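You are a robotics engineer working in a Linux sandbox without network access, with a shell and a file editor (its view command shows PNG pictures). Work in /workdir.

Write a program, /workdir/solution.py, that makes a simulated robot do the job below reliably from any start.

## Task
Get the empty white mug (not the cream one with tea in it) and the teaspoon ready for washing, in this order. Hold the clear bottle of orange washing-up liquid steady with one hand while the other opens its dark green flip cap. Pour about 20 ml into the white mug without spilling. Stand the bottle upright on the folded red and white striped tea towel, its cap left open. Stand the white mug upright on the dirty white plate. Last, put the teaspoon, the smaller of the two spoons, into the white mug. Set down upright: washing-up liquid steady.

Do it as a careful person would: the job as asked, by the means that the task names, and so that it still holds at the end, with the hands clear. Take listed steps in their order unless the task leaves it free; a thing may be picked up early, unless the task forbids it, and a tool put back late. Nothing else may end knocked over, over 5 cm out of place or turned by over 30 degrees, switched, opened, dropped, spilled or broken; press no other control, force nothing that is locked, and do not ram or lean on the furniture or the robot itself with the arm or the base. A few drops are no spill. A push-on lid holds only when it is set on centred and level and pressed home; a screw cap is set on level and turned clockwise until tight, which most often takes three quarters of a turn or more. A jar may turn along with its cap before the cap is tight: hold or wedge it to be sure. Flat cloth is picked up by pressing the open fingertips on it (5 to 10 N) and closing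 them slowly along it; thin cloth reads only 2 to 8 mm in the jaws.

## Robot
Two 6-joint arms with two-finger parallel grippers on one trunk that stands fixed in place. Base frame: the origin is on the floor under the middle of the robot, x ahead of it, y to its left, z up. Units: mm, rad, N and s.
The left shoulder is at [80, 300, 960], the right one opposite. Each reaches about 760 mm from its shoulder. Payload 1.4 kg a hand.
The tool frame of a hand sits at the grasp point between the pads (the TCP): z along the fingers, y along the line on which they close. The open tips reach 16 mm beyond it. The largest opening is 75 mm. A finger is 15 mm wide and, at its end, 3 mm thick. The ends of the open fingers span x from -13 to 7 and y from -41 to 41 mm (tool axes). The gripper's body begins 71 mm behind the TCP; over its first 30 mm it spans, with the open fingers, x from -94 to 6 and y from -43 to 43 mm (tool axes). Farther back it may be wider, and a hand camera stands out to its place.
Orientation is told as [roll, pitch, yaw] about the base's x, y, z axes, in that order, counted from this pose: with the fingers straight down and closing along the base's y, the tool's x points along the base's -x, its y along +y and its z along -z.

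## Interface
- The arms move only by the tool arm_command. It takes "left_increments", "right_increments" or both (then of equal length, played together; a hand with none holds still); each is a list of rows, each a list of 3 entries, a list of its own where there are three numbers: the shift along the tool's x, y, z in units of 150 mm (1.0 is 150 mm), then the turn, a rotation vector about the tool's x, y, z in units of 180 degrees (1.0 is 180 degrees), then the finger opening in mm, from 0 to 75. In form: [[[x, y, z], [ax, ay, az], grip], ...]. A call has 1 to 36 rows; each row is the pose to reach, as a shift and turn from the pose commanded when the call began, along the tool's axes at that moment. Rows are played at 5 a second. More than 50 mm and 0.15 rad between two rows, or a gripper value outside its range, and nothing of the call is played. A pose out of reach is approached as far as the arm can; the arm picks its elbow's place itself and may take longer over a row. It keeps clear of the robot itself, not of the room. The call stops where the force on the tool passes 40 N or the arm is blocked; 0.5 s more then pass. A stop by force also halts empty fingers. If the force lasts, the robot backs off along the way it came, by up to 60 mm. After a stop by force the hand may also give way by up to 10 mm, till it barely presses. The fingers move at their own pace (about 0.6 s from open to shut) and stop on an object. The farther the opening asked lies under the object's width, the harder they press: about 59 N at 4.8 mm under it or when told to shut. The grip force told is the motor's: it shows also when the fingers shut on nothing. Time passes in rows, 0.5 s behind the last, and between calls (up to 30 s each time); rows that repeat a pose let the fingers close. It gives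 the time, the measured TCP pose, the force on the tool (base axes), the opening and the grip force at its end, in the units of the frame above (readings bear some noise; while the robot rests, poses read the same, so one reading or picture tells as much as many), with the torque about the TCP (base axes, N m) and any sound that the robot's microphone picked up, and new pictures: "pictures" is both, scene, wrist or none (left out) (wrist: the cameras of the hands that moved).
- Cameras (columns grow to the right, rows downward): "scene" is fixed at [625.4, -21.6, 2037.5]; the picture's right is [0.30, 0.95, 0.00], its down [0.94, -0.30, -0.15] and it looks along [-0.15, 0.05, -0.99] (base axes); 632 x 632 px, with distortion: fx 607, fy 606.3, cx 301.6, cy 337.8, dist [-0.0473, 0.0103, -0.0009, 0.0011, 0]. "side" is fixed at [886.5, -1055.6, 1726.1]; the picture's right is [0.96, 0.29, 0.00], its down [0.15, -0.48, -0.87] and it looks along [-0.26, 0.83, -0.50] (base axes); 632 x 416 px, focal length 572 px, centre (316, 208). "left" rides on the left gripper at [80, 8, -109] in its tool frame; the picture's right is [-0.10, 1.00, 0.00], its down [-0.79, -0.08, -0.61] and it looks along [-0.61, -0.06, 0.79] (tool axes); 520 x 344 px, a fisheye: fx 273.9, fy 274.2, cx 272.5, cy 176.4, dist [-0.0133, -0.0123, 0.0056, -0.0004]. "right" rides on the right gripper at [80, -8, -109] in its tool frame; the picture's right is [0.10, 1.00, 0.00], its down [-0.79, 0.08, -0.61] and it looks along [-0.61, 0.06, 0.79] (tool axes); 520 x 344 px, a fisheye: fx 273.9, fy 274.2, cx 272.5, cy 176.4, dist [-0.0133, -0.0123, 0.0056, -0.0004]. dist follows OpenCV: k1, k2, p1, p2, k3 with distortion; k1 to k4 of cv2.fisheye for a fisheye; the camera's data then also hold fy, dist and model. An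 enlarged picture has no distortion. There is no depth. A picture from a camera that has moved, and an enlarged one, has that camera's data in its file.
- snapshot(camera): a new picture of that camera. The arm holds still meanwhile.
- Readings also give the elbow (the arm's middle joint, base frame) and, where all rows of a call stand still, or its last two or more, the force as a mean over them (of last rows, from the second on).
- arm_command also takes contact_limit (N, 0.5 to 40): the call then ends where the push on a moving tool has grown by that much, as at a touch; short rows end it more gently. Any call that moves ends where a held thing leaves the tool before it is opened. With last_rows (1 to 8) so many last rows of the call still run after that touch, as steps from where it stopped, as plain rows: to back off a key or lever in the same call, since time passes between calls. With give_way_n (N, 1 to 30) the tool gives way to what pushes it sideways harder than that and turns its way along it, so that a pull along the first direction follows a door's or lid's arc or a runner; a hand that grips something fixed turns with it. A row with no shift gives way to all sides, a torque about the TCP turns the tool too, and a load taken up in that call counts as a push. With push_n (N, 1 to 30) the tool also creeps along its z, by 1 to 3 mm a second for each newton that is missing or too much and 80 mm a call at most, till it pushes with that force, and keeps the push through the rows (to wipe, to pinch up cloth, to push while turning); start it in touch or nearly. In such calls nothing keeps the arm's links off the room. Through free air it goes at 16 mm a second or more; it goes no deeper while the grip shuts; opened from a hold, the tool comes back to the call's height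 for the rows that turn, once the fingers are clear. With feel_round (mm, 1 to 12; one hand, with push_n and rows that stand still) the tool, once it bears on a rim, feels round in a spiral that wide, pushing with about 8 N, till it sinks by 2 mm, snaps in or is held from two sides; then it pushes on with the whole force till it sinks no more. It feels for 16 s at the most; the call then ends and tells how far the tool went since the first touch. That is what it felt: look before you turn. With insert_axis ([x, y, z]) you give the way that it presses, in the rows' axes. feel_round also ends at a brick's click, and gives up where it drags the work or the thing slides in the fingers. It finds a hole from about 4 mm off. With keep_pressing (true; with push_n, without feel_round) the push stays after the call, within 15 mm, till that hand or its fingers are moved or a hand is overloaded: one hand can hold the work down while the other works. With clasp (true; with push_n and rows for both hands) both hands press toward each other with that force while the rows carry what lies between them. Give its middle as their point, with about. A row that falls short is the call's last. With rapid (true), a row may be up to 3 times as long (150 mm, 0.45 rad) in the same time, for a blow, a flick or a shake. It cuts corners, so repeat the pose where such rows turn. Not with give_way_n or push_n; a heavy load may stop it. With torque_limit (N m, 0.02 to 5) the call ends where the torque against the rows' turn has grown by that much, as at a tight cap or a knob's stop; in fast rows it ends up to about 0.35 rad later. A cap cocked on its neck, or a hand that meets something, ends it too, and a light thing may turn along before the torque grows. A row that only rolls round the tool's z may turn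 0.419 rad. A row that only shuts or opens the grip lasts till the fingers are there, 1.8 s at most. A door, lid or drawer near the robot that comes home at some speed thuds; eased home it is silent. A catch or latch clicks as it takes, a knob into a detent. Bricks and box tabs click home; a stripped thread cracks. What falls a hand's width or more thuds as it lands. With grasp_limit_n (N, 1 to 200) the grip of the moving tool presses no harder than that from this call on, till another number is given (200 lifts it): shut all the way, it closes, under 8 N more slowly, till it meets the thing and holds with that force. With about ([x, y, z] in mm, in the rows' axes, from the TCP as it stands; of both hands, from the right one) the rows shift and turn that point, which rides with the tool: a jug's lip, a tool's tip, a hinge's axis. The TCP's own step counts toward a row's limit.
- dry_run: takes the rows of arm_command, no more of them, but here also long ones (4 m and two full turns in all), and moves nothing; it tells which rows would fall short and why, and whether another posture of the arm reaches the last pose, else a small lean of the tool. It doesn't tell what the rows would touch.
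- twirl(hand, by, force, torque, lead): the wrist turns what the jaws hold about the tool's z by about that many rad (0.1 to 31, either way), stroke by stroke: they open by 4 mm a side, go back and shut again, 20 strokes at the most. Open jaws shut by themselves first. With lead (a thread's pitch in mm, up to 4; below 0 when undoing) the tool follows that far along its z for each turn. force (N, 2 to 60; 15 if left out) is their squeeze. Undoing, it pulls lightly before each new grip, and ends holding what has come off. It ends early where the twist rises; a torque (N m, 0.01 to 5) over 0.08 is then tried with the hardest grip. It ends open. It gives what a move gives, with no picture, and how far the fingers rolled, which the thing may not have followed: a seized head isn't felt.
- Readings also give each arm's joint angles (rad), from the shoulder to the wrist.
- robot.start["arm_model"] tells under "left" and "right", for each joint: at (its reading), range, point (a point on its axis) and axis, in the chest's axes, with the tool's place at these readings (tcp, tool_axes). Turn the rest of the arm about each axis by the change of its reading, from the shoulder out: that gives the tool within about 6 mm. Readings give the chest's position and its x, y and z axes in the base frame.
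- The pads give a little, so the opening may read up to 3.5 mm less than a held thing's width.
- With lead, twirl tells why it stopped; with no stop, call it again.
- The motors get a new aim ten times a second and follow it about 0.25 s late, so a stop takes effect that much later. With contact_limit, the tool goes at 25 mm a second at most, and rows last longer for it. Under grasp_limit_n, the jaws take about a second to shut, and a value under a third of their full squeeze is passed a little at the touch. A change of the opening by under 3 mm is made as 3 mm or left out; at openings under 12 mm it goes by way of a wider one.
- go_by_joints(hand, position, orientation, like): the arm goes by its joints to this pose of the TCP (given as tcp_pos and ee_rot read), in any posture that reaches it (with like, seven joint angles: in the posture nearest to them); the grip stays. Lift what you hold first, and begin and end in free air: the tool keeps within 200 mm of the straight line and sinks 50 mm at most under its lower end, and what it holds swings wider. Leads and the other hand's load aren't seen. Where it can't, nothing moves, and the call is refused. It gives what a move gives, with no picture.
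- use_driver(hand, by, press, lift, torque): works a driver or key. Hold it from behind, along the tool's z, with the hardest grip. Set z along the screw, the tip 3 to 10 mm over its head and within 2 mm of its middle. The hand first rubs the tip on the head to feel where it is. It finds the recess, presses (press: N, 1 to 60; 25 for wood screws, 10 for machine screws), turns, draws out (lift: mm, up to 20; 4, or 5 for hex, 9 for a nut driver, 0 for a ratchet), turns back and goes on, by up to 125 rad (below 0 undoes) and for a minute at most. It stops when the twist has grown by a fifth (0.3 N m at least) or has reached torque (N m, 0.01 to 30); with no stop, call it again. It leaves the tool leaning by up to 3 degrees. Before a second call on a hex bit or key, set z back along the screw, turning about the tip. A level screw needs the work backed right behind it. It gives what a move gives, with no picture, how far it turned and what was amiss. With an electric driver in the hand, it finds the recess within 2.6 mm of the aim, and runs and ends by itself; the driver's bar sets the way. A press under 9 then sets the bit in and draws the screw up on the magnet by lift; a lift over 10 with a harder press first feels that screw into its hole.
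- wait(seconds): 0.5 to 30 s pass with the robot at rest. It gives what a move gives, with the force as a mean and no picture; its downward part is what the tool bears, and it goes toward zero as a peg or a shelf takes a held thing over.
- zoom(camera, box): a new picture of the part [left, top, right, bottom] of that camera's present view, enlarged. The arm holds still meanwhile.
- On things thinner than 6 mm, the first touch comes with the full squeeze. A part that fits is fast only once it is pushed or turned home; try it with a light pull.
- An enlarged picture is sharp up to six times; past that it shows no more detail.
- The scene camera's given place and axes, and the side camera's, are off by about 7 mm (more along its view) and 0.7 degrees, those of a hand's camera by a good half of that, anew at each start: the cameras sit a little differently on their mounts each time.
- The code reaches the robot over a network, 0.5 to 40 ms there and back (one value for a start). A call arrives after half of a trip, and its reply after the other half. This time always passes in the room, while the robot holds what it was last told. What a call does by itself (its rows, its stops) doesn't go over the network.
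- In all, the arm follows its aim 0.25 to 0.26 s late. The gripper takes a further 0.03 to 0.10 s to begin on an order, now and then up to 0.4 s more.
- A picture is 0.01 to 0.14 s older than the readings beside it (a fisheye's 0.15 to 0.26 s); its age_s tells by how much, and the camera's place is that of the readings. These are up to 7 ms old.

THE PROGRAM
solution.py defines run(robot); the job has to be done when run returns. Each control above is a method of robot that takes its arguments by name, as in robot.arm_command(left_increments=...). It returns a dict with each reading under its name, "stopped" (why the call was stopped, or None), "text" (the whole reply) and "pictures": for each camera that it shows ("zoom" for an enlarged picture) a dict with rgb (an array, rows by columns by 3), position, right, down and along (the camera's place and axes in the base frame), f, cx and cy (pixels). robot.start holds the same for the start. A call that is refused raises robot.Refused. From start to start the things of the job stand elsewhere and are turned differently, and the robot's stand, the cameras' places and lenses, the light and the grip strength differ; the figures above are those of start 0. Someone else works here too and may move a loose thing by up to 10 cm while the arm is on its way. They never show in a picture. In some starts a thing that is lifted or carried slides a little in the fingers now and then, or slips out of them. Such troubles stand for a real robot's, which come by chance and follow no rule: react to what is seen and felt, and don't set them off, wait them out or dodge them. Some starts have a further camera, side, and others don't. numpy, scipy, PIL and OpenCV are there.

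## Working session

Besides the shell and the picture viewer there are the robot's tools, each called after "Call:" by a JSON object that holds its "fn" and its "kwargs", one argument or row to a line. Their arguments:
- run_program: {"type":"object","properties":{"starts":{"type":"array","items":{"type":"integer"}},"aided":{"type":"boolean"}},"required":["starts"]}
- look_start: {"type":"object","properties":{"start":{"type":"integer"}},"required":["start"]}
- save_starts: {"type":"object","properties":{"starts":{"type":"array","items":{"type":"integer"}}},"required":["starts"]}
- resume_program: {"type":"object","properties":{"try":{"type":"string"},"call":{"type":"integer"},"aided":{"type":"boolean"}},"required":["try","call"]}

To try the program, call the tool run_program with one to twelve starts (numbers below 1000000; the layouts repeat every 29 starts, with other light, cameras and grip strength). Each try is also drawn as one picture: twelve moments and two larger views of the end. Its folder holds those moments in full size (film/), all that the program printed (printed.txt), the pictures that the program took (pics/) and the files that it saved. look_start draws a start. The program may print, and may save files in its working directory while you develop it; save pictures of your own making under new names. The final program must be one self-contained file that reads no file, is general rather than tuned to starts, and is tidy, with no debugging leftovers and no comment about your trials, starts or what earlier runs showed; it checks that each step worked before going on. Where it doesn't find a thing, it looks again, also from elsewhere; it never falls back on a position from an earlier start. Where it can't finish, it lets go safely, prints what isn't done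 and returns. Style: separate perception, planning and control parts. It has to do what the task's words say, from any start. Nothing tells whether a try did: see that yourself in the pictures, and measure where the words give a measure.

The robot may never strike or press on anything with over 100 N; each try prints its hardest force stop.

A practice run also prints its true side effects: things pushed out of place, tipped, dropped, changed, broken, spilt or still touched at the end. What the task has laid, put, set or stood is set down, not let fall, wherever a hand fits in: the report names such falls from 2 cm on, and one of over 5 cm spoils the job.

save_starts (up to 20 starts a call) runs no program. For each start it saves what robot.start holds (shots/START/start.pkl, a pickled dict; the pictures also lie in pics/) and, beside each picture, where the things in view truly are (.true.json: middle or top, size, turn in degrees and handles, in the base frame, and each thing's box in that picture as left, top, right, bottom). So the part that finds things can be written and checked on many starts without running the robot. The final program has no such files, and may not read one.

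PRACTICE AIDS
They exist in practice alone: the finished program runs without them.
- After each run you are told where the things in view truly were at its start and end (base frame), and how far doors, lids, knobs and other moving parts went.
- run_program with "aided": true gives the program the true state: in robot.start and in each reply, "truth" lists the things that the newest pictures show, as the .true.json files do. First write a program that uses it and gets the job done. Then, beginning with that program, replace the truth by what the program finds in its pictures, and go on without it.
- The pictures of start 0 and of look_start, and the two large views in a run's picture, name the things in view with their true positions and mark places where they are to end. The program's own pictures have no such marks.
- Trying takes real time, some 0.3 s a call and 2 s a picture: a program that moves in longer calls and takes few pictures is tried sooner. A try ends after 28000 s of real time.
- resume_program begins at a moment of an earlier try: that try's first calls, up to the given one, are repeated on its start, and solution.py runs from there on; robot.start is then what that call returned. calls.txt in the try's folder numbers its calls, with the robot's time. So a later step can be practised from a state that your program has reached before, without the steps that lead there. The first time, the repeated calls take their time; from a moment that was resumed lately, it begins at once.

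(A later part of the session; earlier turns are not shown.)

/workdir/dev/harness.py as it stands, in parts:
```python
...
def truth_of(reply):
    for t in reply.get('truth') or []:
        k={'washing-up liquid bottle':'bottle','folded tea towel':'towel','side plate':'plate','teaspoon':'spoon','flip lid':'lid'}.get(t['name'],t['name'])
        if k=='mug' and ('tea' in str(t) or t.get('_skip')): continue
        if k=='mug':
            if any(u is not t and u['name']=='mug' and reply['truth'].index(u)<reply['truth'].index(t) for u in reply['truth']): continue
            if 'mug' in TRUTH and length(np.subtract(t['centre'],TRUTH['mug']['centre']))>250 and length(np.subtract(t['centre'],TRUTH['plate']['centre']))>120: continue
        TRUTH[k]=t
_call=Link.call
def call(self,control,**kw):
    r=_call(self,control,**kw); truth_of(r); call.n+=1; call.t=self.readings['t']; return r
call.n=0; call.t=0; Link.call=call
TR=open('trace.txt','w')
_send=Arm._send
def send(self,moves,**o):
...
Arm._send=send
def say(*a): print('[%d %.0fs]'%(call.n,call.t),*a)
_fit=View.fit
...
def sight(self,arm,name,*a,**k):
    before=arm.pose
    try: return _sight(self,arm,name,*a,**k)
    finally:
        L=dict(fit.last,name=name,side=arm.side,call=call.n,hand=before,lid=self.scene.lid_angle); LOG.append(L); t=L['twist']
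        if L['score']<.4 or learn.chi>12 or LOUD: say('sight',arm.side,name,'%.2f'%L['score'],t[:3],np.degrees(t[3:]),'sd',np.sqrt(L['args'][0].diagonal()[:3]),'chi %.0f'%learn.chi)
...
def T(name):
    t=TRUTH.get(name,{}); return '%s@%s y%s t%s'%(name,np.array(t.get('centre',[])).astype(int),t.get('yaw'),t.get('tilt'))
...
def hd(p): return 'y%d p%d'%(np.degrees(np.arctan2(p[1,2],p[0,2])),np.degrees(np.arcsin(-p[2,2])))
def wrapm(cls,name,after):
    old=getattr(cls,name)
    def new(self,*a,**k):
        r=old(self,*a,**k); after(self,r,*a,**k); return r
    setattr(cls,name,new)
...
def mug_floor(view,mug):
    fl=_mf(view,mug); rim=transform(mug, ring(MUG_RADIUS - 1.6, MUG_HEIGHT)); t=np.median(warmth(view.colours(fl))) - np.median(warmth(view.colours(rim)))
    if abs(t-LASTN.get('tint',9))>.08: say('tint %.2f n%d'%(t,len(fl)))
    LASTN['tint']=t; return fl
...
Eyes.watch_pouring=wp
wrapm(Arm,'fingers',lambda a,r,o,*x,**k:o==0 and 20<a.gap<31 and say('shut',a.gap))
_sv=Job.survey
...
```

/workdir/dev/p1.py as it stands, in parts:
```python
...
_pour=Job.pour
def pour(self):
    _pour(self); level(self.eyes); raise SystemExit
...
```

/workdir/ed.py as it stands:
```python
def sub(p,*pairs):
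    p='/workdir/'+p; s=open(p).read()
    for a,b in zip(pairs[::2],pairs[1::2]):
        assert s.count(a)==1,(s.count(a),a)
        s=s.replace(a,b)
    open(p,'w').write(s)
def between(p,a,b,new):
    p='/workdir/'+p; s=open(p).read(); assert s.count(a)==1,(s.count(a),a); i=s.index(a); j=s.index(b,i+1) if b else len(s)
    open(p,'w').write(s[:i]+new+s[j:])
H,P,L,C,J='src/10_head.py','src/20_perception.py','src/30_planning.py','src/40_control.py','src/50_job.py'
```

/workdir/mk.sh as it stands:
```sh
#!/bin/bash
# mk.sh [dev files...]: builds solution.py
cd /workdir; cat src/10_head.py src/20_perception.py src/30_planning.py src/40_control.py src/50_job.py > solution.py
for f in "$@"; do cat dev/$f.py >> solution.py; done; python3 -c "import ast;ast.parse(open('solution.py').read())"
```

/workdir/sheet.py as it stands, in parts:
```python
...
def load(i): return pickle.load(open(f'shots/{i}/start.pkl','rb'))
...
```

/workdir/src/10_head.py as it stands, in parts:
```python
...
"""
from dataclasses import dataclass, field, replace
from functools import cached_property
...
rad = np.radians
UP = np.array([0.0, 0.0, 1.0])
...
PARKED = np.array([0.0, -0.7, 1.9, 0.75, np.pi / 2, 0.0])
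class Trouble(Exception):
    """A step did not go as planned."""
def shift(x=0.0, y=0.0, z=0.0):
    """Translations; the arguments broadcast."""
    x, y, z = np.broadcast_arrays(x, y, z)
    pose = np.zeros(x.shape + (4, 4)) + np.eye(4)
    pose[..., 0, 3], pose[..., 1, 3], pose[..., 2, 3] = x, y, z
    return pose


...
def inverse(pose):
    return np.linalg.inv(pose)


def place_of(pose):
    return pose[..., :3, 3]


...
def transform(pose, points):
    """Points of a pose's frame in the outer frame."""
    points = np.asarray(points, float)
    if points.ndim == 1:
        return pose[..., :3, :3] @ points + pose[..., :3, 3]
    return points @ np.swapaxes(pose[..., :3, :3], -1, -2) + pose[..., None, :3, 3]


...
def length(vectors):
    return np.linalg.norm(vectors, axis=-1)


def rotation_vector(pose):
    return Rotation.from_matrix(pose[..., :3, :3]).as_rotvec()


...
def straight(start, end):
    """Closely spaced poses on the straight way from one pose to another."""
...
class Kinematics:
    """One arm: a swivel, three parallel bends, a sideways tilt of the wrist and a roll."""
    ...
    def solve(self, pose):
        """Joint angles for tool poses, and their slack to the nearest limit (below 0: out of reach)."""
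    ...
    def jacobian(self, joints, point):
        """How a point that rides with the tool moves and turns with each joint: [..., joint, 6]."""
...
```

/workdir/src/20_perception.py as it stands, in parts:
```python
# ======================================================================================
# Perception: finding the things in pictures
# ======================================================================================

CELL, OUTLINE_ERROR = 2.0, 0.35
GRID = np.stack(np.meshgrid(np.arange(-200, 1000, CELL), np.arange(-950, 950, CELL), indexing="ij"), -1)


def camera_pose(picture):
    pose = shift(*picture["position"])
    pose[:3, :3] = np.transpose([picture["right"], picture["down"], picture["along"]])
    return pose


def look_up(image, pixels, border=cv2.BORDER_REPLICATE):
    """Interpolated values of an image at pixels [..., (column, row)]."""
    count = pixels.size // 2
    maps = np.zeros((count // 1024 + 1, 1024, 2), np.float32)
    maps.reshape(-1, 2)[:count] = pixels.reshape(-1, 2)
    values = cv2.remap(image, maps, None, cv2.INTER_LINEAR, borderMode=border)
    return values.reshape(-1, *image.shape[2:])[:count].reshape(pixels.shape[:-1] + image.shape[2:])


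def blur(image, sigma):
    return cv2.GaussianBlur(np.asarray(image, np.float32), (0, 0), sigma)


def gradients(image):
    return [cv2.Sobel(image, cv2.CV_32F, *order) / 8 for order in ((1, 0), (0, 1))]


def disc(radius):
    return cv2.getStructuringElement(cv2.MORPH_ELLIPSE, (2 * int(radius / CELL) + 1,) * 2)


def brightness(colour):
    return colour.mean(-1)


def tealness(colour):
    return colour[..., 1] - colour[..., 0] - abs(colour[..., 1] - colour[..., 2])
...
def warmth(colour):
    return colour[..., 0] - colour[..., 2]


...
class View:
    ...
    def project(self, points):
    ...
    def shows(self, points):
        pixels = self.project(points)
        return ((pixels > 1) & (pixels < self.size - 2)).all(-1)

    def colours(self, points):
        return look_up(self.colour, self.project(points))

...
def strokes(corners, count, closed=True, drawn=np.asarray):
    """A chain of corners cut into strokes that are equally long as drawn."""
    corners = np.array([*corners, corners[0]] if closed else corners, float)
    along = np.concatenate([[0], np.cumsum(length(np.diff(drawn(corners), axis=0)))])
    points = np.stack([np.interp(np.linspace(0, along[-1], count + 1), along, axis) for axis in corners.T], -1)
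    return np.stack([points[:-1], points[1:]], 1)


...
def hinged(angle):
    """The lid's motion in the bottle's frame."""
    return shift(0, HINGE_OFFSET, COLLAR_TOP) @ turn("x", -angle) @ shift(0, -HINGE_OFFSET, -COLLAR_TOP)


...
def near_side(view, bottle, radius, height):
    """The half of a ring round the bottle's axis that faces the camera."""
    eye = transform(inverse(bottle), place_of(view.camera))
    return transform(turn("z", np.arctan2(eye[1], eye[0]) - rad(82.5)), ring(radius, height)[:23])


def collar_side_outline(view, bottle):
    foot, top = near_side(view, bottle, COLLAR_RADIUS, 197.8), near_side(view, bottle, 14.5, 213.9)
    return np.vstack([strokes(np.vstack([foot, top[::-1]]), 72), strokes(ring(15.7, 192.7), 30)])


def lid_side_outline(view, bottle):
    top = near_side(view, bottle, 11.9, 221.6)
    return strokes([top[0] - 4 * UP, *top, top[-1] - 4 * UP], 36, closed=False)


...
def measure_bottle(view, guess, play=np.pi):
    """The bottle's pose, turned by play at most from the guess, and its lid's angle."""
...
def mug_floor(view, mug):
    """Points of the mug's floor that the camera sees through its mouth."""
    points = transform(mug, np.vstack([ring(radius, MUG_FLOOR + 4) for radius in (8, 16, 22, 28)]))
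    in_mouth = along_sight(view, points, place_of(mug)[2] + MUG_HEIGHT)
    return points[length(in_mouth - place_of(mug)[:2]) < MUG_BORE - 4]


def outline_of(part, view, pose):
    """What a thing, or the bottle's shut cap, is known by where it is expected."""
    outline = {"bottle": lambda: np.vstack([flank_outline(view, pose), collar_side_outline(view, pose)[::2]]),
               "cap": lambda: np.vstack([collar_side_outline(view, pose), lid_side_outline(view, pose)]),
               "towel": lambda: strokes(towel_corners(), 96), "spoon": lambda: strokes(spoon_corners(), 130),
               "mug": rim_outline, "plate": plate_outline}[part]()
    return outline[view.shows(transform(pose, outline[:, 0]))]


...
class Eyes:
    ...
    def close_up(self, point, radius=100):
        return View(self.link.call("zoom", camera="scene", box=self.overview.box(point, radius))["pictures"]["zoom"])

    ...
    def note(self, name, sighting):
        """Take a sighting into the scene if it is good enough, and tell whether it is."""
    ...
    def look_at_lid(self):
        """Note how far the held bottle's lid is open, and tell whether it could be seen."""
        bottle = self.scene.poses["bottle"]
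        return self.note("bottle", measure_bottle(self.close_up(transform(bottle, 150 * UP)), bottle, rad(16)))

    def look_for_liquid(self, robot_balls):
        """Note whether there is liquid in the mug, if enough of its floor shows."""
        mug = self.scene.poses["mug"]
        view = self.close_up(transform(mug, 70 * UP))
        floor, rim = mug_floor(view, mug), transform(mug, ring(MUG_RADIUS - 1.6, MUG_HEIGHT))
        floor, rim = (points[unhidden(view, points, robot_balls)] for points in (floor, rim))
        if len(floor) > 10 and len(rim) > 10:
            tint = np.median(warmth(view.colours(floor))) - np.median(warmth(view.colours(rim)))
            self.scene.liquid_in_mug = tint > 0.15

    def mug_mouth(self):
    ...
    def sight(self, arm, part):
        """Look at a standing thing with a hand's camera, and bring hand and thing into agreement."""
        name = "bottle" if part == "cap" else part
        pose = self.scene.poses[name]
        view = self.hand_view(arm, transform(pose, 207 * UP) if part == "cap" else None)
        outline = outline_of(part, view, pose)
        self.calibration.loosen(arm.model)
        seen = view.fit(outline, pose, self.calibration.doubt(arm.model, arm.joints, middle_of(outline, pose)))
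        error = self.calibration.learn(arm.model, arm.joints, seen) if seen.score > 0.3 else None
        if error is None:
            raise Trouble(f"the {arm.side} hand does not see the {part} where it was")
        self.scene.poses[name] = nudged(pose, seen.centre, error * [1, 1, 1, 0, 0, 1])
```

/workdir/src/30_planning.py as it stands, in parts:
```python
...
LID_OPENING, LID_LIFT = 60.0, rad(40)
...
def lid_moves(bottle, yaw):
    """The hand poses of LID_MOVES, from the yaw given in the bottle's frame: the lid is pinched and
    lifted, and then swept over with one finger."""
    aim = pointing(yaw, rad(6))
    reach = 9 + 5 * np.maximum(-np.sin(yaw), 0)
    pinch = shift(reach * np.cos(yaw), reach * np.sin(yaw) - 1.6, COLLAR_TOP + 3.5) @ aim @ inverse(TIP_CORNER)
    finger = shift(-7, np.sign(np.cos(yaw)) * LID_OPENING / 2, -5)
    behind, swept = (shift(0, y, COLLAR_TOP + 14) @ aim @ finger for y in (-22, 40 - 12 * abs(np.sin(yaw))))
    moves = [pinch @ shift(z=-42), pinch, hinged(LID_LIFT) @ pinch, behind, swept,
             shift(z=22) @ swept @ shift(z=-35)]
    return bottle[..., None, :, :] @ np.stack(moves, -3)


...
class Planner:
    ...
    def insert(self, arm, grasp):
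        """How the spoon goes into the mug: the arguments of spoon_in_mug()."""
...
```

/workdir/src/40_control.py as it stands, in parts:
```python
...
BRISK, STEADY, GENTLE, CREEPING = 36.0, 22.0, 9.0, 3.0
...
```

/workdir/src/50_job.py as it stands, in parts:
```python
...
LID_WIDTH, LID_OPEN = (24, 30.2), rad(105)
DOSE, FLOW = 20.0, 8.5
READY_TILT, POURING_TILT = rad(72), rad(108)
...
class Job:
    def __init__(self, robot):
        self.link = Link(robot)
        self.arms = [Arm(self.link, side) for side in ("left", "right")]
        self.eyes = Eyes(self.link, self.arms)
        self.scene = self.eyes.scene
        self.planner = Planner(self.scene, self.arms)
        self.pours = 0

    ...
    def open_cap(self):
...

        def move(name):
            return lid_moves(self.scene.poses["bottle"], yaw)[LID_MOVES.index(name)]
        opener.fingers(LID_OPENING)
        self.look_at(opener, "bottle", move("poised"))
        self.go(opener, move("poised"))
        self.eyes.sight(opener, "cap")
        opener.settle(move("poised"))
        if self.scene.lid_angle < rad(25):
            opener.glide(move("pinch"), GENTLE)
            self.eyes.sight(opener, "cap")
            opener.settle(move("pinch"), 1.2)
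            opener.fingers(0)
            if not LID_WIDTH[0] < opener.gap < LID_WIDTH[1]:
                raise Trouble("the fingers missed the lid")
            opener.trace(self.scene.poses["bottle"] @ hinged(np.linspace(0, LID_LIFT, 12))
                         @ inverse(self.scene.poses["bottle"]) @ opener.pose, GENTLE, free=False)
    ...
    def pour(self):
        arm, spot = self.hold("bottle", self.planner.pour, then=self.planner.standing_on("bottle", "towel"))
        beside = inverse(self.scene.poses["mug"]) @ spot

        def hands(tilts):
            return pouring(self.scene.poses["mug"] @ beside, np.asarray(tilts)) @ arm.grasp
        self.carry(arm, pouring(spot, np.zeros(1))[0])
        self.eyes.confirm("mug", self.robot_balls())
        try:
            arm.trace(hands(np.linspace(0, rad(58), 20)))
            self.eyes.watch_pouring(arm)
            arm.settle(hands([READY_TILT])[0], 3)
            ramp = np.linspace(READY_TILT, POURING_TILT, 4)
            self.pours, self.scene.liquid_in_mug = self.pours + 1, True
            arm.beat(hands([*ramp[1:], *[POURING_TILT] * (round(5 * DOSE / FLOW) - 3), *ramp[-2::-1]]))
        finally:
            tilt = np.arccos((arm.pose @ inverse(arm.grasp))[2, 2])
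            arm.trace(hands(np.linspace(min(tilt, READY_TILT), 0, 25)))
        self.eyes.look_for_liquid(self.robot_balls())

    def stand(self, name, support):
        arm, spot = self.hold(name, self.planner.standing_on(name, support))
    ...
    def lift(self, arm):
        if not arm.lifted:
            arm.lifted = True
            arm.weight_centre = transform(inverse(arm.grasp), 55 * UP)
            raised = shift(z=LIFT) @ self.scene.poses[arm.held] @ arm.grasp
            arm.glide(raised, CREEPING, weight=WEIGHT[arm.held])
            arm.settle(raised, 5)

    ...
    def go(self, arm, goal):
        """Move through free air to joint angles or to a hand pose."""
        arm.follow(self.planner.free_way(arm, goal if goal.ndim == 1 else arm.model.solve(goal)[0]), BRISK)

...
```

View /workdir/view/a.png

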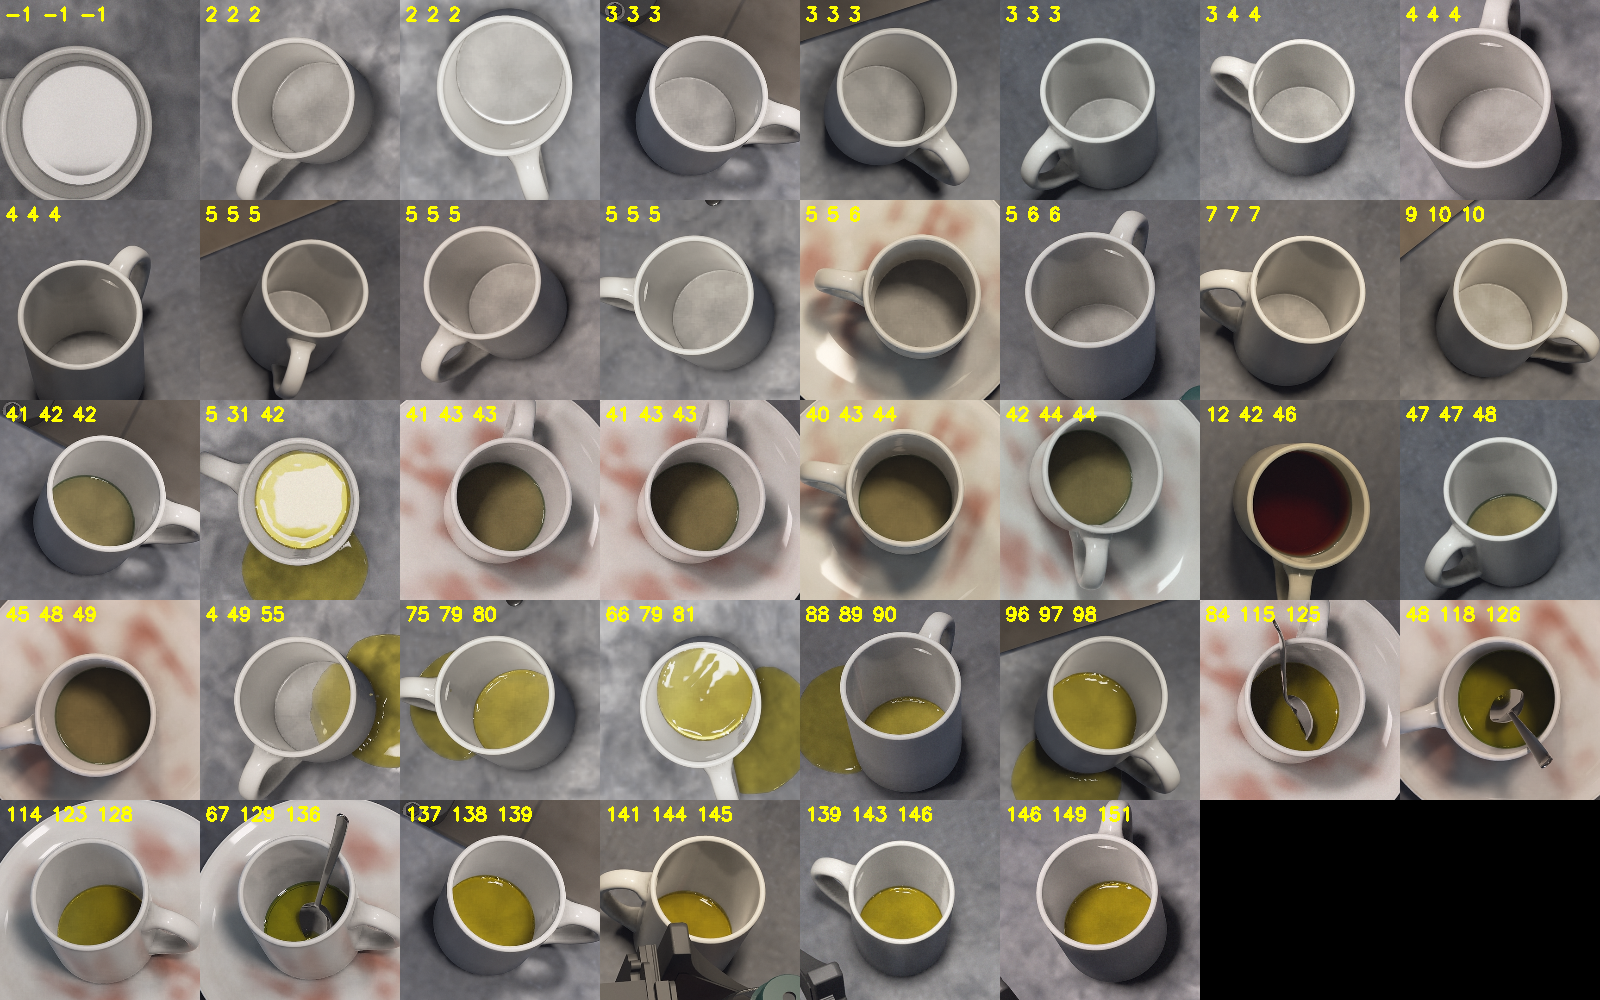

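```bash
cd /workdir; export PYTHONPATH=$PYTHONPATH:.; cp -r src /tmp/src_before; python3 - <<'E'
from ed import *
sub(P,"for radius in (8, 16, 22, 28)]))","for radius in (8, 16, 22, 28, 33)]))",
'''            tint = np.median(warmth(view.colours(floor))) - np.median(warmth(view.colours(rim)))
            self.scene.liquid_in_mug = tint > 0.15
''','''            floor, rim = (look_up(blur(warmth(view.colour), 2), view.project(points)) for points in (floor, rim))
            self.scene.liquid_in_mug = np.percentile(floor, 95) - np.median(rim) > 0.2
''',
'''        """Note whether there is liquid in the mug, if enough of its floor shows."""''',
'''        """Note whether there is liquid in the mug, if enough of its floor shows. Glare may whiten most of it."""''',
'''        """Note how far the held bottle's lid is open, and tell whether it could be seen."""
        bottle = self.scene.poses["bottle"]
        return self.note("bottle", measure_bottle(self.close_up(transform(bottle, 150 * UP)), bottle, rad(16)))
''','''        """Note how far the held bottle's lid is open."""
        bottle = self.scene.poses["bottle"]
        seen = measure_bottle(self.close_up(transform(bottle, 150 * UP)), bottle, rad(16))
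        if seen.score < 0.3:
            raise Trouble("the lid is not to be seen")
        self.scene.poses["bottle"], self.scene.lid_angle = seen.pose, seen.lid
''',
'''def lid_side_outline(view, bottle):
    top = near_side(view, bottle, 11.9, 221.6)
    return strokes([top[0] - 4 * UP, *top, top[-1] - 4 * UP], 36, closed=False)
''','''def cap_side_outline(view, bottle, lid_angle):
    top = near_side(view, bottle, 11.9, 221.6)
    shut_lid = strokes([top[0] - 4 * UP, *top, top[-1] - 4 * UP], 36, closed=False)
    return np.vstack([collar_side_outline(view, bottle)] + [shut_lid] * int(lid_angle < rad(20)))
''',
'''def outline_of(part, view, pose):
    """What a thing, or the bottle's shut cap, is known by where it is expected."""''','''def outline_of(part, view, pose, lid_angle=0.0):
    """What a thing, or the bottle's cap, is known by where it is expected."""''',
'''lambda: np.vstack([collar_side_outline(view, pose), lid_side_outline(view, pose)]),''','''lambda: cap_side_outline(view, pose, lid_angle),''',
'''        outline = outline_of(part, view, pose)
        self.calibration.loosen''','''        outline = outline_of(part, view, pose, self.scene.lid_angle)
        self.calibration.loosen''')

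open('/workdir/'+C,'w').write('''# ======================================================================================
# Control: moving the soft arms
# ======================================================================================

BRISK, STEADY, GENTLE = 36.0, 22.0, 9.0


class Stopped(Trouble):
    """The robot has ended a move by itself."""


class Link:
    """The line to the robot; it keeps the newest readings."""

    def __init__(self, robot):
        self.robot = robot
        self.readings = dict(robot.start)
        self.arms = [Arm(self, side) for side in ("left", "right")]

    def attempt(self, control, **arguments):
        """The reply to a call, or None if it is refused."""
        try:
            reply = getattr(self.robot, control)(**arguments)
        except self.robot.Refused:
            return None
        self.readings.update(reply)
        return reply

    def call(self, control, **arguments):
        reply = self.attempt(control, **arguments)
        if reply is None:
            raise Trouble(f"{control} was refused")
        return reply


class Arm:
    """Follows joint paths, aiming beyond them by what friction and the load take away."""

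    STIFFNESS = np.array([40.0, 40.0, 40.0, 10.0, 10.0, 10.0])
    FRICTION = np.array([4.0, 9.0, 8.0, 9.0, 6.0, 6.0]) / 1000
    ROCKING = np.outer(np.linspace(2.5, 0, 11) * (-1) ** np.arange(11), FRICTION * [1, 1, -1, 1, 1, 1])
    ROWS_PER_CALL, TURN_PER_MM = 36, 0.0036

    def __init__(self, link, side):
        self.link, self.side = link, side
        self.nominal, self.model = (Kinematics(side, link.readings["chest position"]) for _ in range(2))
        self.aim = self.joints
        self.bias = np.zeros(6)
        self.heading = np.zeros(6)
        self.opening = 75.0
        self.weight, self.weight_centre = 0.0, np.zeros(3)
        self.held, self.grasp, self.width = None, None, None
        self.lifted = self.slipped = False

    @property
    def joints(self):
        return np.delete(np.array(self.link.readings[self.side + "_joint angles"]), 2)

    @property
    def pose(self):
        return self.model.pose(self.joints)

    @property
    def gap(self):
        return self.link.readings[self.side + "_opening"]

    @property
    def laden(self):
        return self.weight > 1

    def sag(self, joints):
        """How far each joint gives under one newton of load."""
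        return -self.model.jacobian(joints, self.weight_centre)[..., 2] / 1000 / self.STIFFNESS

    def follow(self, path, pace=STEADY, weight=None, free=True):
        """Follow a joint path. weight is the load at its end; free says that nothing is touched there."""
        path = self._paced(path, pace)
        weights = np.linspace(self.weight, self.weight if weight is None else weight, len(path) + 1)[1:]
        self.weight = weights[-1]
        self._play(path + self._lead(path) - weights[:, None] * self.sag(path))
        if free:
            if not self.laden and abs(path[-1] - self.joints).max() > 0.02:
                self._hop(self.aim)
            self._learn(path[-1] - self.joints, 0.5)

    def trace(self, poses, pace=STEADY, **options):
        path, slack = self.model.solve(poses)
        if slack.min() < -0.12:
            raise Trouble(f"the {self.side} hand cannot reach along its way")
        self.follow(path, pace, **options)

    def glide(self, pose, pace=STEADY, **options):
        self.trace(straight(self.pose, pose), pace, **options)

    def settle(self, pose, tolerance=2.0):
        """Come to rest within tolerance of a pose in free air, rocking the joints free of their friction."""
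        if length(place_of(self.pose - pose)) > 8:
            self.glide(pose, GENTLE)
        goal = self.model.solve(pose)[0]
        for _ in range(3 if self.laden else 5):
            miss = inverse(self.pose) @ pose
            if length(place_of(miss)) < tolerance and length(rotation_vector(miss)) < 0.02:
                return
            self.heading = np.zeros(6)
            self._play(goal + self.bias - self.weight * self.sag(goal) + self.ROCKING[[4, 5, 10] if self.laden else ...])
            self._learn(goal - self.joints, 0.7)

    def touch_down(self, pose, above, yielding=3.5):
        """Sink toward a pose in steps, from that far above it, till the hand trails by yielding more than it did."""
        self.glide(shift(z=above) @ pose, GENTLE, free=False)
        lags = [place_of(self.pose - pose)[2] - above]
        for height in np.arange(above - 5, -27, -5):
            self.trace(straight(shift(z=height + 5) @ pose, shift(z=height) @ pose), GENTLE, free=False)
            lags.append(place_of(self.pose - pose)[2] - height)
            if lags[-1] > max(min(lags), 0) + yielding:
                break

    def bear_down(self, depth):
        """Give up the load's weight and aim that much lower than the hand is."""
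        self.glide(shift(z=-depth) @ self.pose, GENTLE, weight=0.0, free=False)

    def beat(self, poses):
        """Pass through these poses at five a second."""
        path = self.model.solve(poses)[0]
        self._play_rows(path + self._lead(path) - self.weight * self.sag(path), rapid=True)

    def fingers(self, opening, squeeze=200):
        self.opening = float(opening)
        self._send(np.array([self.aim] * 3), grasp_limit_n=squeeze)

    def take(self, name, grasp):
        self.held, self.grasp, self.width = name, grasp, self.gap
        self.lifted = self.slipped = False

    def release(self, opening):
        self.held, self.weight = None, 0.0
        self.fingers(opening)

    def regain(self):
        """A stop leaves the motors' aim unknown: set it anew, so that the arm stays where it is."""
        self.aim = self.joints
        self._go_by_joints(self.joints + self.bias - self.weight * self.sag(self.joints))

    def _play(self, aims):
        """Rows take the lag of a laden arm for a blockage, so that one goes in hops."""
        if not self.laden:
            return self._play_rows(aims)
        for aim in aims:
            if not self._hop(aim):
                self._play_rows([aim])

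    def _play_rows(self, aims, rapid=False):
        """Send the motors through these joint angles, one row each where a row can step that far."""
        aims = np.vstack([self.aim, aims])
        travel, spin = self._steps(aims)
        parts = np.ceil(np.maximum(travel / 48, spin / 0.145).clip(1e-9) / (3 if rapid else 1)).astype(int)
        rows = np.concatenate([np.linspace(a, b, n + 1)[1:] for a, b, n in zip(aims, aims[1:], parts)])
        for batch in np.array_split(rows, -(-len(rows) // self.ROWS_PER_CALL)):
            self._send(batch, rapid=rapid)

    def _send(self, aims, **options):
        rows = [[(place_of(move) / 150).tolist(), (rotation_vector(move) / np.pi).tolist(), self.opening]
                for move in inverse(self.nominal.pose(self.aim)) @ self.nominal.pose(aims)]
        reply = self.link.call("arm_command", **{self.side + "_increments": rows}, **options)
        self.aim = aims[-1]
        self._check(reply)

    def _hop(self, aim):
        """Set the motors' aim outright, and tell whether the robot allowed it."""
        reply = self._go_by_joints(aim)
        if reply:
            self._check(reply)
        return bool(reply)

    def _go_by_joints(self, aim):
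        pose = self.nominal.pose(aim)
        angles = Rotation.from_matrix(pose[:3, :3] * [-1, 1, -1]).as_euler("xyz")
        reply = self.link.attempt("go_by_joints", hand=self.side, position=place_of(pose).tolist(),
                                  orientation=angles.tolist(), like=np.insert(aim, 2, 0).tolist())
        if reply:
            self.aim = aim
        return reply

    def _check(self, reply):
        slipped = self.held and abs(self.gap - self.width) > 3
        if slipped:
            self.width, self.slipped = self.gap, True
        if reply["stopped"]:
            for arm in self.link.arms:
                arm.regain()
        if slipped:
            raise Trouble(f"the {self.held} has slipped")
        if reply["stopped"]:
            raise Stopped(f"the {self.side} arm {reply['stopped']}")

    def _learn(self, miss, gain):
        """Put a miss down to the load as far as it fits, and else to a bias of the joints."""
        if self.laden:
            sag = self.sag(self.joints)
            extra = -0.6 * (sag @ miss) / (sag @ sag)
            self.weight, miss = self.weight + extra, miss + extra * sag
        self.bias += gain * miss

    def _steps(self, path):
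        poses = self.nominal.pose(path)
        moves = inverse(poses[:-1]) @ poses[1:]
        return length(place_of(moves)), length(rotation_vector(moves))

    def _paced(self, path, pace):
        """The path in steps of at most pace mm, eased at both ends."""
        travel, spin = self._steps(path)
        along = np.concatenate([[0], np.cumsum(np.maximum(travel, spin / self.TURN_PER_MM) + 1e-6)])
        count = int(along[-1] / pace + 2.5) if along[-1] > 6 else 1
        speed = np.minimum(np.minimum(np.arange(count), np.arange(count)[::-1]) + 1, 3)
        marks = np.cumsum(speed) / speed.sum() * along[-1]
        return np.stack([np.interp(marks, along, joint) for joint in path.T], -1)

    def _lead(self, path):
        """The learnt bias, and a lead over friction in the way that each joint last moved."""
        last, leads = self.joints, []
        for joints in path:
            moving = abs(joints - last) > 0.0015
            self.heading = np.where(moving, np.sign(joints - last), self.heading)
            last = np.where(moving, joints, last)
            leads.append(self.bias + self.FRICTION * self.heading)
        return np.array(leads)


''')
sub(J,'''        self.arms = [Arm(self.link, side) for side in ("left", "right")]
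''','''        self.arms = self.link.arms
''',"arm.glide(raised, CREEPING,","arm.glide(raised, GENTLE,")
between(J,'''        if self.scene.lid_angle < rad(25):''','''    def pour(self):''','''        if self.scene.lid_angle < rad(40):
            opener.glide(move("pinch"), GENTLE)
            self.eyes.sight(opener, "cap")
            self.pinch_lid(opener, move("pinch"))
            bottle = self.scene.poses["bottle"]
            arc = hinged(np.linspace(0, LID_LIFT - self.scene.lid_angle / 2, 12))
            with suppress(Stopped):
                opener.trace(bottle @ arc @ inverse(bottle) @ opener.pose, GENTLE, free=False)
            opener.fingers(LID_OPENING)
        opener.glide(move("behind"), GENTLE)
        opener.glide(move("swept"), GENTLE, free=False)
        opener.glide(move("withdrawn"))
        self.scene.lid_angle = LID_OPEN
        self.go(opener, PARKED)
        self.eyes.look_at_lid()

    @staticmethod
    def pinch_lid(arm, hand):
        """Shut the fingers on the lid. Too low they meet the wider collar, and too high nothing."""
        for _ in range(5):
            arm.settle(hand, 1.2)
            arm.fingers(0)
            if LID_WIDTH[0] < arm.gap < LID_WIDTH[1]:
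                return
            hand = shift(z=2 if arm.gap > LID_WIDTH[0] else -3) @ hand
            arm.fingers(LID_OPENING)
        raise Trouble("the fingers missed the lid")

''')
sub(J,'''            ramp = np.linspace(READY_TILT, POURING_TILT, 4)
            self.pours, self.scene.liquid_in_mug = self.pours + 1, True
            arm.beat(hands([*ramp[1:], *[POURING_TILT] * (round(5 * DOSE / FLOW) - 3), *ramp[-2::-1]]))
        finally:
            tilt = np.arccos((arm.pose @ inverse(arm.grasp))[2, 2])
            arm.trace(hands(np.linspace(min(tilt, READY_TILT), 0, 25)))
''','''            ramp = np.linspace(READY_TILT, POURING_TILT, 4)
            tilts = [*ramp[1:], *[POURING_TILT] * (round(5 * DOSE / FLOW) - 3), *ramp[-2:0:-1]]
            self.pours, self.scene.liquid_in_mug = self.pours + 1, True
            with suppress(Stopped):
                arm.beat(hands([*tilts, *np.linspace(READY_TILT, 0, 16)]))
        finally:
            tilt = np.arccos((arm.pose @ inverse(arm.grasp))[2, 2])
            arm.trace(hands(np.linspace(min(tilt, READY_TILT), 0, 25)))
''')
sub(H,"from dataclasses import","from contextlib import suppress\nfrom dataclasses import")
sub(L,"COLLAR_TOP + 3.5) @ aim","COLLAR_TOP + 2.5) @ aim")

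sub('dev/harness.py','''_call=Link.call
def call(self,control,**kw):
    r=_call(self,control,**kw); truth_of(r); call.n+=1; call.t=self.readings['t']; return r
call.n=0; call.t=0; Link.call=call
''','''_call=Link.attempt
def call(self,control,**kw):
    t=self.readings['t']; r=_call(self,control,**kw); call.n+=1; call.t=self.readings['t']
    if r is None: say('REFUSED',control,kw.get('hand'),np.array(kw.get('position',[])))
    else: truth_of(r)
    if control=='go_by_joints' and call.t-t>1.6: say('SLOWHOP %.1f'%(call.t-t))
    return r
call.n=0; call.t=0; Link.attempt=call
''')
between('dev/harness.py','_send=Arm._send','def say(','''def traced(name):
    old=getattr(Arm,name)
    def send(self,moves,**o):
        aj=moves[-1] if name=='_send' else moves; aim=self.nominal.pose(aj); import sys; f=sys._getframe(1); names=[]
        while f and len(names)<8: names.append(f.f_code.co_name); f=f.f_back
        try: return old(self,moves,**o)
        finally:
            R=self.link.readings; p=self.nominal.pose(self.joints)
            print(call.n,'%.1f'%call.t,self.side[0],len(moves) if name=='_send' else 'H','<'.join(n for n in names if n not in('new','_play','_play_rows','_hop','follow','trace','lift_','sv','send')),'at',place_of(p),hd(p),'lag',place_of(aim-p),np.degrees(aj-self.joints),'q',np.degrees(self.joints).astype(int),'w %.1f'%self.weight,'b',np.degrees(self.bias),'F',np.array(R[self.side+'_force']),'gap',self.gap,R['stopped'] or '',T(self.held) if self.held else '',file=TR,flush=True)
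    setattr(Arm,name,send)
traced('_send'); traced('_go_by_joints')
''')
sub('dev/harness.py',"t=np.median(warmth(view.colours(fl)))","t=np.percentile(warmth(view.colours(fl)),95)",
"wrapm(Arm,'fingers',lambda a,r,o,*x,**k:o==0 and 20<a.gap<31 and say('shut',a.gap))","wrapm(Arm,'fingers',lambda a,r,o,*x,**k:o==0 and __import__('sys')._getframe(2).f_code.co_name=='pinch_lid' and say('pinch',a.gap))\nwrapm(Eyes,'look_at_lid',lambda e,r:say('lid %d'%np.degrees(e.scene.lid_angle)))")
E
./mk.sh harness
```

```text
(no output)
```

Call:
{"fn": "run_program", "kwargs": {
  "starts": [9,8],
  "aided": true
}}

```text
start 9: the program ran to its end; ended at 726 s after 659 calls; force stops 0; side effects: none; picture: runs/046_start9/film.png
truly, at the start (base frame, mm): washing-up liquid bottle middle [500.0, 98.0, 1007.0], turned 26.0 degrees; flip lid middle [501.0, 97.0, 1118.0], turned to -0.0 degrees (shut 0.0, open 150.0); mug middle [531.0, 391.0, 947.0], turned 112.0 degrees; folded tea towel middle [770.0, 70.0, 908.0], turned -90.0 degrees; side plate middle [580.0, -70.0, 910.0], turned -90.0 degrees; teaspoon middle [502.0, -249.0, 907.0], turned 150.0 degrees; cutlery drawer middle [659.0, 200.0, 754.0], slid to 0.0 (shut 0.0, open 400.0); tumbler middle [650.0, -520.0, 946.0], turned -90.0 degrees; food cupboard door middle [474.0, -301.0, 503.0], turned to 0.0 degrees (shut 0.0, open 100.0); utensil drawer middle [658.0, 200.0, 600.0], slid to 0.0 (shut 0.0, open 400.0); mug middle [790.0, -320.0, 947.0], turned -125.0 degrees; spoon middle [805.0, 385.0, 909.0], turned -16.0 degrees
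truly, at the end (base frame, mm): washing-up liquid bottle middle [768.0, 68.0, 1023.0], turned 159.0 degrees; flip lid middle [758.0, 42.0, 1135.0], turned to 150.0 degrees (shut 0.0, open 150.0); mug middle [573.0, -145.0, 954.0], turned 96.0 degrees; folded tea towel middle [776.0, 68.0, 908.0], turned -90.0 degrees; side plate middle [563.0, -166.0, 910.0], turned -93.0 degrees; teaspoon middle [502.0, -249.0, 907.0], turned 150.0 degrees
truly, parts that move: flip lid turns from 0 (shut) to 150 (open) degrees: -0 at the start, -0 to 150 on the way, 150 at the end; cutlery drawer slides from 0 (shut) to 400 (open) mm: 0 at the start, 0 to 0 on the way, 0 at the end; food cupboard door turns from 0 (shut) to 100 (open) degrees: 0 at the start, 0 to 0 on the way, 0 at the end; utensil drawer slides from 0 (shut) to 400 (open) mm: 0 at the start, 0 to 0 on the way, 0 at the end; kettle lid turns from 0 (shut) to 82 (open) degrees: -0 at the start, -0 to -0 on the way, -0 at the end; kettle switch turns from 0 (shut) to 14 (open) degrees: 0 at the start, 0 to 0 on the way, 0 at the end
 lid 143 [ 774   64 1023] y158.0 t0
[264 322s] gripped left mug  y-35 p50 gap 6.8 miss [ 1.3  2.1 -0.2]
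[270 327s] lifted mug w 2.7 z 935.0 gap 6.8
[275 331s] TROUBLE the mug has slipped
Looking again, as the mug has slipped.
[282 337s] note mug (527,228,899,98) 0.74  [514 258 947] y98.0 t0
[304 373s] gripped left mug  y-49 p59 gap 6.0 miss [-1.6  1.5 -1.6]
[315 382s] lifted mug w 2.0 z 932.0 gap 6.0
[337 398s] set mug (514,34,900,102) miss [ 0.  -3.   5.1]
[343 405s] note mug (511,26,899,100) 0.67  [497  58 947] y100.0 t0
[357 427s] gripped right mug  y10 p49 gap 6.0 miss [-1.  -0.8 -1.6]
[365 433s] lifted mug w 2.1 z 936.0 gap 5.8
[379 444s] confirm plate 72 0.82/0.82
[391 453s] set mug (575,-183,906,100) miss [ 4.7 -1.3 -0.8]
[398 459s] NOTSEEN mug (584,-181,906,95) 0.54  [ 573 -145  954] y96.0 t0
[403 467s] note mug (558,-155,905,95) 0.71  [ 573 -145  954] y96.0 t0
[405 470s] tint 0.02 n75
[425 505s] gripped left bottle  y-22 p0 gap 45.6 miss [1.1 0.2 0.8]
[439 516s] lifted bottle w 2.5 z 949.0 gap 45.4
[440 518s] SLOWHOP 2.2
[470 542s] confirm mug 96 0.22/0.21
[486 553s] TROUBLE the mug is not where it was
[486 553s] watch 0.23 [5.  9.8 0. ] [-0.  0. -0.]
Looking again, as the mug is not where it was.
[502 567s] SLOWHOP 1.7
[540 597s] set bottle (592,-26,900,146) miss [ 4.1 -0.8 -3.6]
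[546 604s] note bottle (591,-29,900,146) 0.61 lid 143 [ 581  -16 1007] y146.0 t0
[548 604s] NOTSEEN mug (584,-181,906,95) 0.54  [ 573 -145  954] y96.0 t0
[553 612s] note mug (586,-175,905,96) 0.59  [ 573 -145  954] y96.0 t0
[555 614s] tint 0.44 n60
[578 648s] gripped left bottle  y-33 p0 gap 45.6 miss [-0.3  0.6  0.1]
[593 659s] lifted bottle w 2.6 z 932.0 gap 45.6
[606 669s] confirm towel 34 0.56/0.58
[616 677s] set bottle (781,56,916,160) miss [ 5.4 -2.9  4.6]
[621 685s] note towel (788,54,900,0) 0.90  
[622 685s] note bottle (781,54,915,159) 0.58 lid 143 [ 768   68 1023] y159.0 t0
[623 685s] NOTSEEN mug (584,-181,905,95) 0.54  [ 573 -145  954] y96.0 t0
[628 693s] NOTSEEN mug (491,-40,899,-29) 0.20  [ 573 -145  954] y96.0 t0
[638 705s] NOTSEEN mug (597,-177,905,98) 0.51  [ 573 -145  954] y96.0 t0
[644 712s] note mug (581,-195,905,-111) 0.79  [ 573 -145  954] y96.0 t0
[648 714s] TROUBLE no hand can take the spoon where it is
Looking again, as no hand can take the spoon where it is.
[652 714s] NOTSEEN mug (585,-180,905,96) 0.54  [ 573 -145  954] y96.0 t0
[657 724s] note mug (582,-190,905,95) 0.63  [ 573 -145  954] y96.0 t0
[659 726s] mouth change 0.068
[659 726s] cpu 81

start 8: the program ran to its end; ended at 348 s after 322 calls; force stops 0; side effects: none; picture: runs/046_start8/film.png
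truly, at the start (base frame, mm): washing-up liquid bottle middle [440.0, 146.0, 1007.0], turned -30.0 degrees; flip lid middle [439.0, 145.0, 1118.0], turned to -0.0 degrees (shut 0.0, open 150.0); mug middle [463.0, 447.0, 947.0], turned 102.0 degrees; folded tea towel middle [683.0, 62.0, 908.0], turned -134.0 degrees; side plate middle [446.0, -65.0, 910.0], turned -178.0 degrees; teaspoon middle [501.0, -285.0, 907.0], turned 23.0 degrees; cutlery drawer middle [559.0, 200.0, 754.0], slid to 0.0 (shut 0.0, open 400.0); tumbler middle [550.0, -520.0, 946.0], turned -90.0 degrees; food cupboard door middle [374.0, -301.0, 503.0], turned to 0.0 degrees (shut 0.0, open 100.0); mug middle [690.0, -320.0, 947.0], turned -125.0 degrees; utensil drawer middle [558.0, 200.0, 600.0], slid to 0.0 (shut 0.0, open 400.0); spoon middle [705.0, 385.0, 909.0], turned -16.0 degrees; mug middle [730.0, -160.0, 947.0], turned -70.0 degrees
truly, at the end (base frame, mm): washing-up liquid bottle middle [671.0, 62.0, 1023.0], turned 4.0 degrees; flip lid middle [669.0, 90.0, 1135.0], turned to 150.0 degrees (shut 0.0, open 150.0); mug middle [459.0, -63.0, 954.0], turned 95.0 degrees; folded tea towel middle [685.0, 61.0, 908.0], turned -134.0 degrees; side plate middle [446.0, -65.0, 910.0], turned -178.0 degrees; teaspoon middle [449.0, -60.0, 979.0], turned -58.0 degrees; tumbler middle [550.0, -520.0, 946.0], turned -90.0 degrees; mug middle [690.0, -320.0, 947.0], turned -125.0 degrees
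truly, parts that move: flip lid turns from 0 (shut) to 150 (open) degrees: -0 at the start, -0 to 150 on the way, 150 at the end; cutlery drawer slides from 0 (shut) to 400 (open) mm: 0 at the start, 0 to 0 on the way, 0 at the end; food cupboard door turns from 0 (shut) to 100 (open) degrees: 0 at the start, 0 to 0 on the way, 0 at the end; utensil drawer slides from 0 (shut) to 400 (open) mm: 0 at the start, 0 to 0 on the way, 0 at the end; kettle switch turns from 0 (shut) to 14 (open) degrees: 0 at the start, 0 to 0 on the way, 0 at the end; kettle lid turns from 0 (shut) to 82 (open) degrees: -0 at the start, -0 to -0 on the way, -0 at the end
[5 9s] note plate (434,-62,900,0) 0.84  
[5 9s] note towel (670,64,900,45) 0.92  
[6 9s] note bottle (430,151,899,-31) 0.63 lid 0 [ 440  146 1007] y-30.0 t0
[7 9s] note mug (458,433,900,101) 0.82  [463 447 947] y102.0 t0
[8 9s] tint 0.05 n204
[9 9s] note spoon (488,-281,900,22) 0.66  [ 501 -285  907] y23.0 t0
[30 50s] gripped left bottle  y-30 p0 gap 45.6 miss [ 0.6 -0.2 -0. ]
[36 54s] lifted bottle w 3.3 z 934.0 gap 45.6
[72 82s] set bottle (424,-230,900,-96) miss [ 0.4 -4.3  4.8]
[89 111s] pinch 27.9
[96 129s] lid 132
[97 131s] SLOWHOP 1.9
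[104 136s] lifted bottle w 3.3 z 929.0 gap 45.6
[142 166s] confirm mug 96 0.72/0.70
[158 178s] watch 0.50 [ 5.6  8.2 -1.1] [0.8 0.9 1.2]
[172 193s] tint 1.60 n204
[200 215s] confirm towel 48 0.61/0.61
[214 226s] set bottle (670,64,916,0) miss [ 2.  -1.6 12.8]
[219 233s] note towel (674,66,900,45) 0.76  
[221 233s] note bottle (660,66,915,3) 0.52 lid 143 [ 671   62 1023] y4.0 t0
[234 254s] gripped left mug  y-27 p49 gap 6.0 miss [-0.2  0.   1. ]
[243 261s] lifted mug w 2.4 z 936.0 gap 6.0
[272 283s] confirm plate 68 0.87/0.88
[284 292s] set mug (434,-62,906,100) miss [ 2. -3. 19.]
[290 299s] note mug (448,-76,905,94) 0.79  [459 -63 954] y95.0 t0
[291 299s] tint 1.52 n104
[310 325s] gripped right spoon  y23 p52 gap 7.8 miss [0.2 3.8 4.8]
[311 327s] lifted spoon w 0.0 z 931.0 gap 7.5
[314 334s] confirm mug 64 0.66/0.67
[322 345s] mouth change 0.025
[322 345s] cpu 33
```

```bash
cd /workdir; cut -c1-150 runs/046_start9/printed.txt | head -32
```

```text
[6 10s] note plate (592,-86,900,0) 0.84  
[6 10s] note towel (782,54,900,0) 0.96  
[7 10s] note bottle (509,85,900,25) 0.58 lid 0 [ 500   98 1007] y26.0 t0
[8 10s] note mug (549,362,900,113) 0.67  [531 391 947] y112.0 t0
[9 10s] tint 0.04 n160
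[10 10s] note spoon (510,-266,899,149) 0.64  [ 502 -249  907] y150.0 t0
[32 56s] gripped left bottle NECK y-64 p20 gap 33.1 miss [ 1.5 -0.1  0.4]
[38 60s] TROUBLE the bottle has slipped
Looking again, as the bottle has slipped.
[43 67s] note bottle (497,88,899,29) 0.58 lid 0 [ 487  101 1007] y27.0 t0
[54 82s] sight right plate 0.83 [ 4.4 24.7 28.7] [ 1.6 -7.1  6.2] sd [17.7 18.3 16.3] chi 12
[67 104s] gripped left bottle NECK y-60 p20 gap 33.0 miss [-0.1 -0.6  1. ]
[73 109s] lifted bottle w 3.0 z 936.0 gap 33.0
[108 136s] set bottle (574,82,900,114) miss [ 3.2 -0.3  2.4]
[113 144s] note plate (575,-183,900,0) 0.84  
[114 144s] note bottle (577,73,899,110) 0.56 lid 0 [ 567   86 1007] y111.0 t0
[118 144s] note spoon (790,380,900,165) 0.55  [ 502 -249  907] y150.0 t0
[133 175s] gripped left bottle  y-60 p0 gap 45.6 miss [ 0.2 -0.5  0.8]
[148 199s] pinch 28.5
[155 218s] lid 143
[156 221s] SLOWHOP 2.2
[164 227s] lifted bottle w 3.1 z 935.0 gap 45.4
[179 238s] confirm mug 96 0.76/0.76
[195 249s] watch 0.47 [-4.5  1.7  4. ] [1.1 0.2 0.3]
[208 264s] tint 1.55 n160
[225 278s] confirm towel 34 0.71/0.72
[244 292s] set bottle (776,55,916,152) miss [ 6.8 -3.5 15. ]
[249 300s] note towel (786,54,900,0) 0.91  
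[250 300s] note bottle (787,50,916,158) 0.57 lid 143 [ 774   64 1023] y158.0 t0
[264 322s] gripped left mug  y-35 p50 gap 6.8 miss [ 1.3  2.1 -0.2]
[270 327s] lifted mug w 2.7 z 935.0 gap 6.8
[275 331s] TROUBLE the mug has slipped
```

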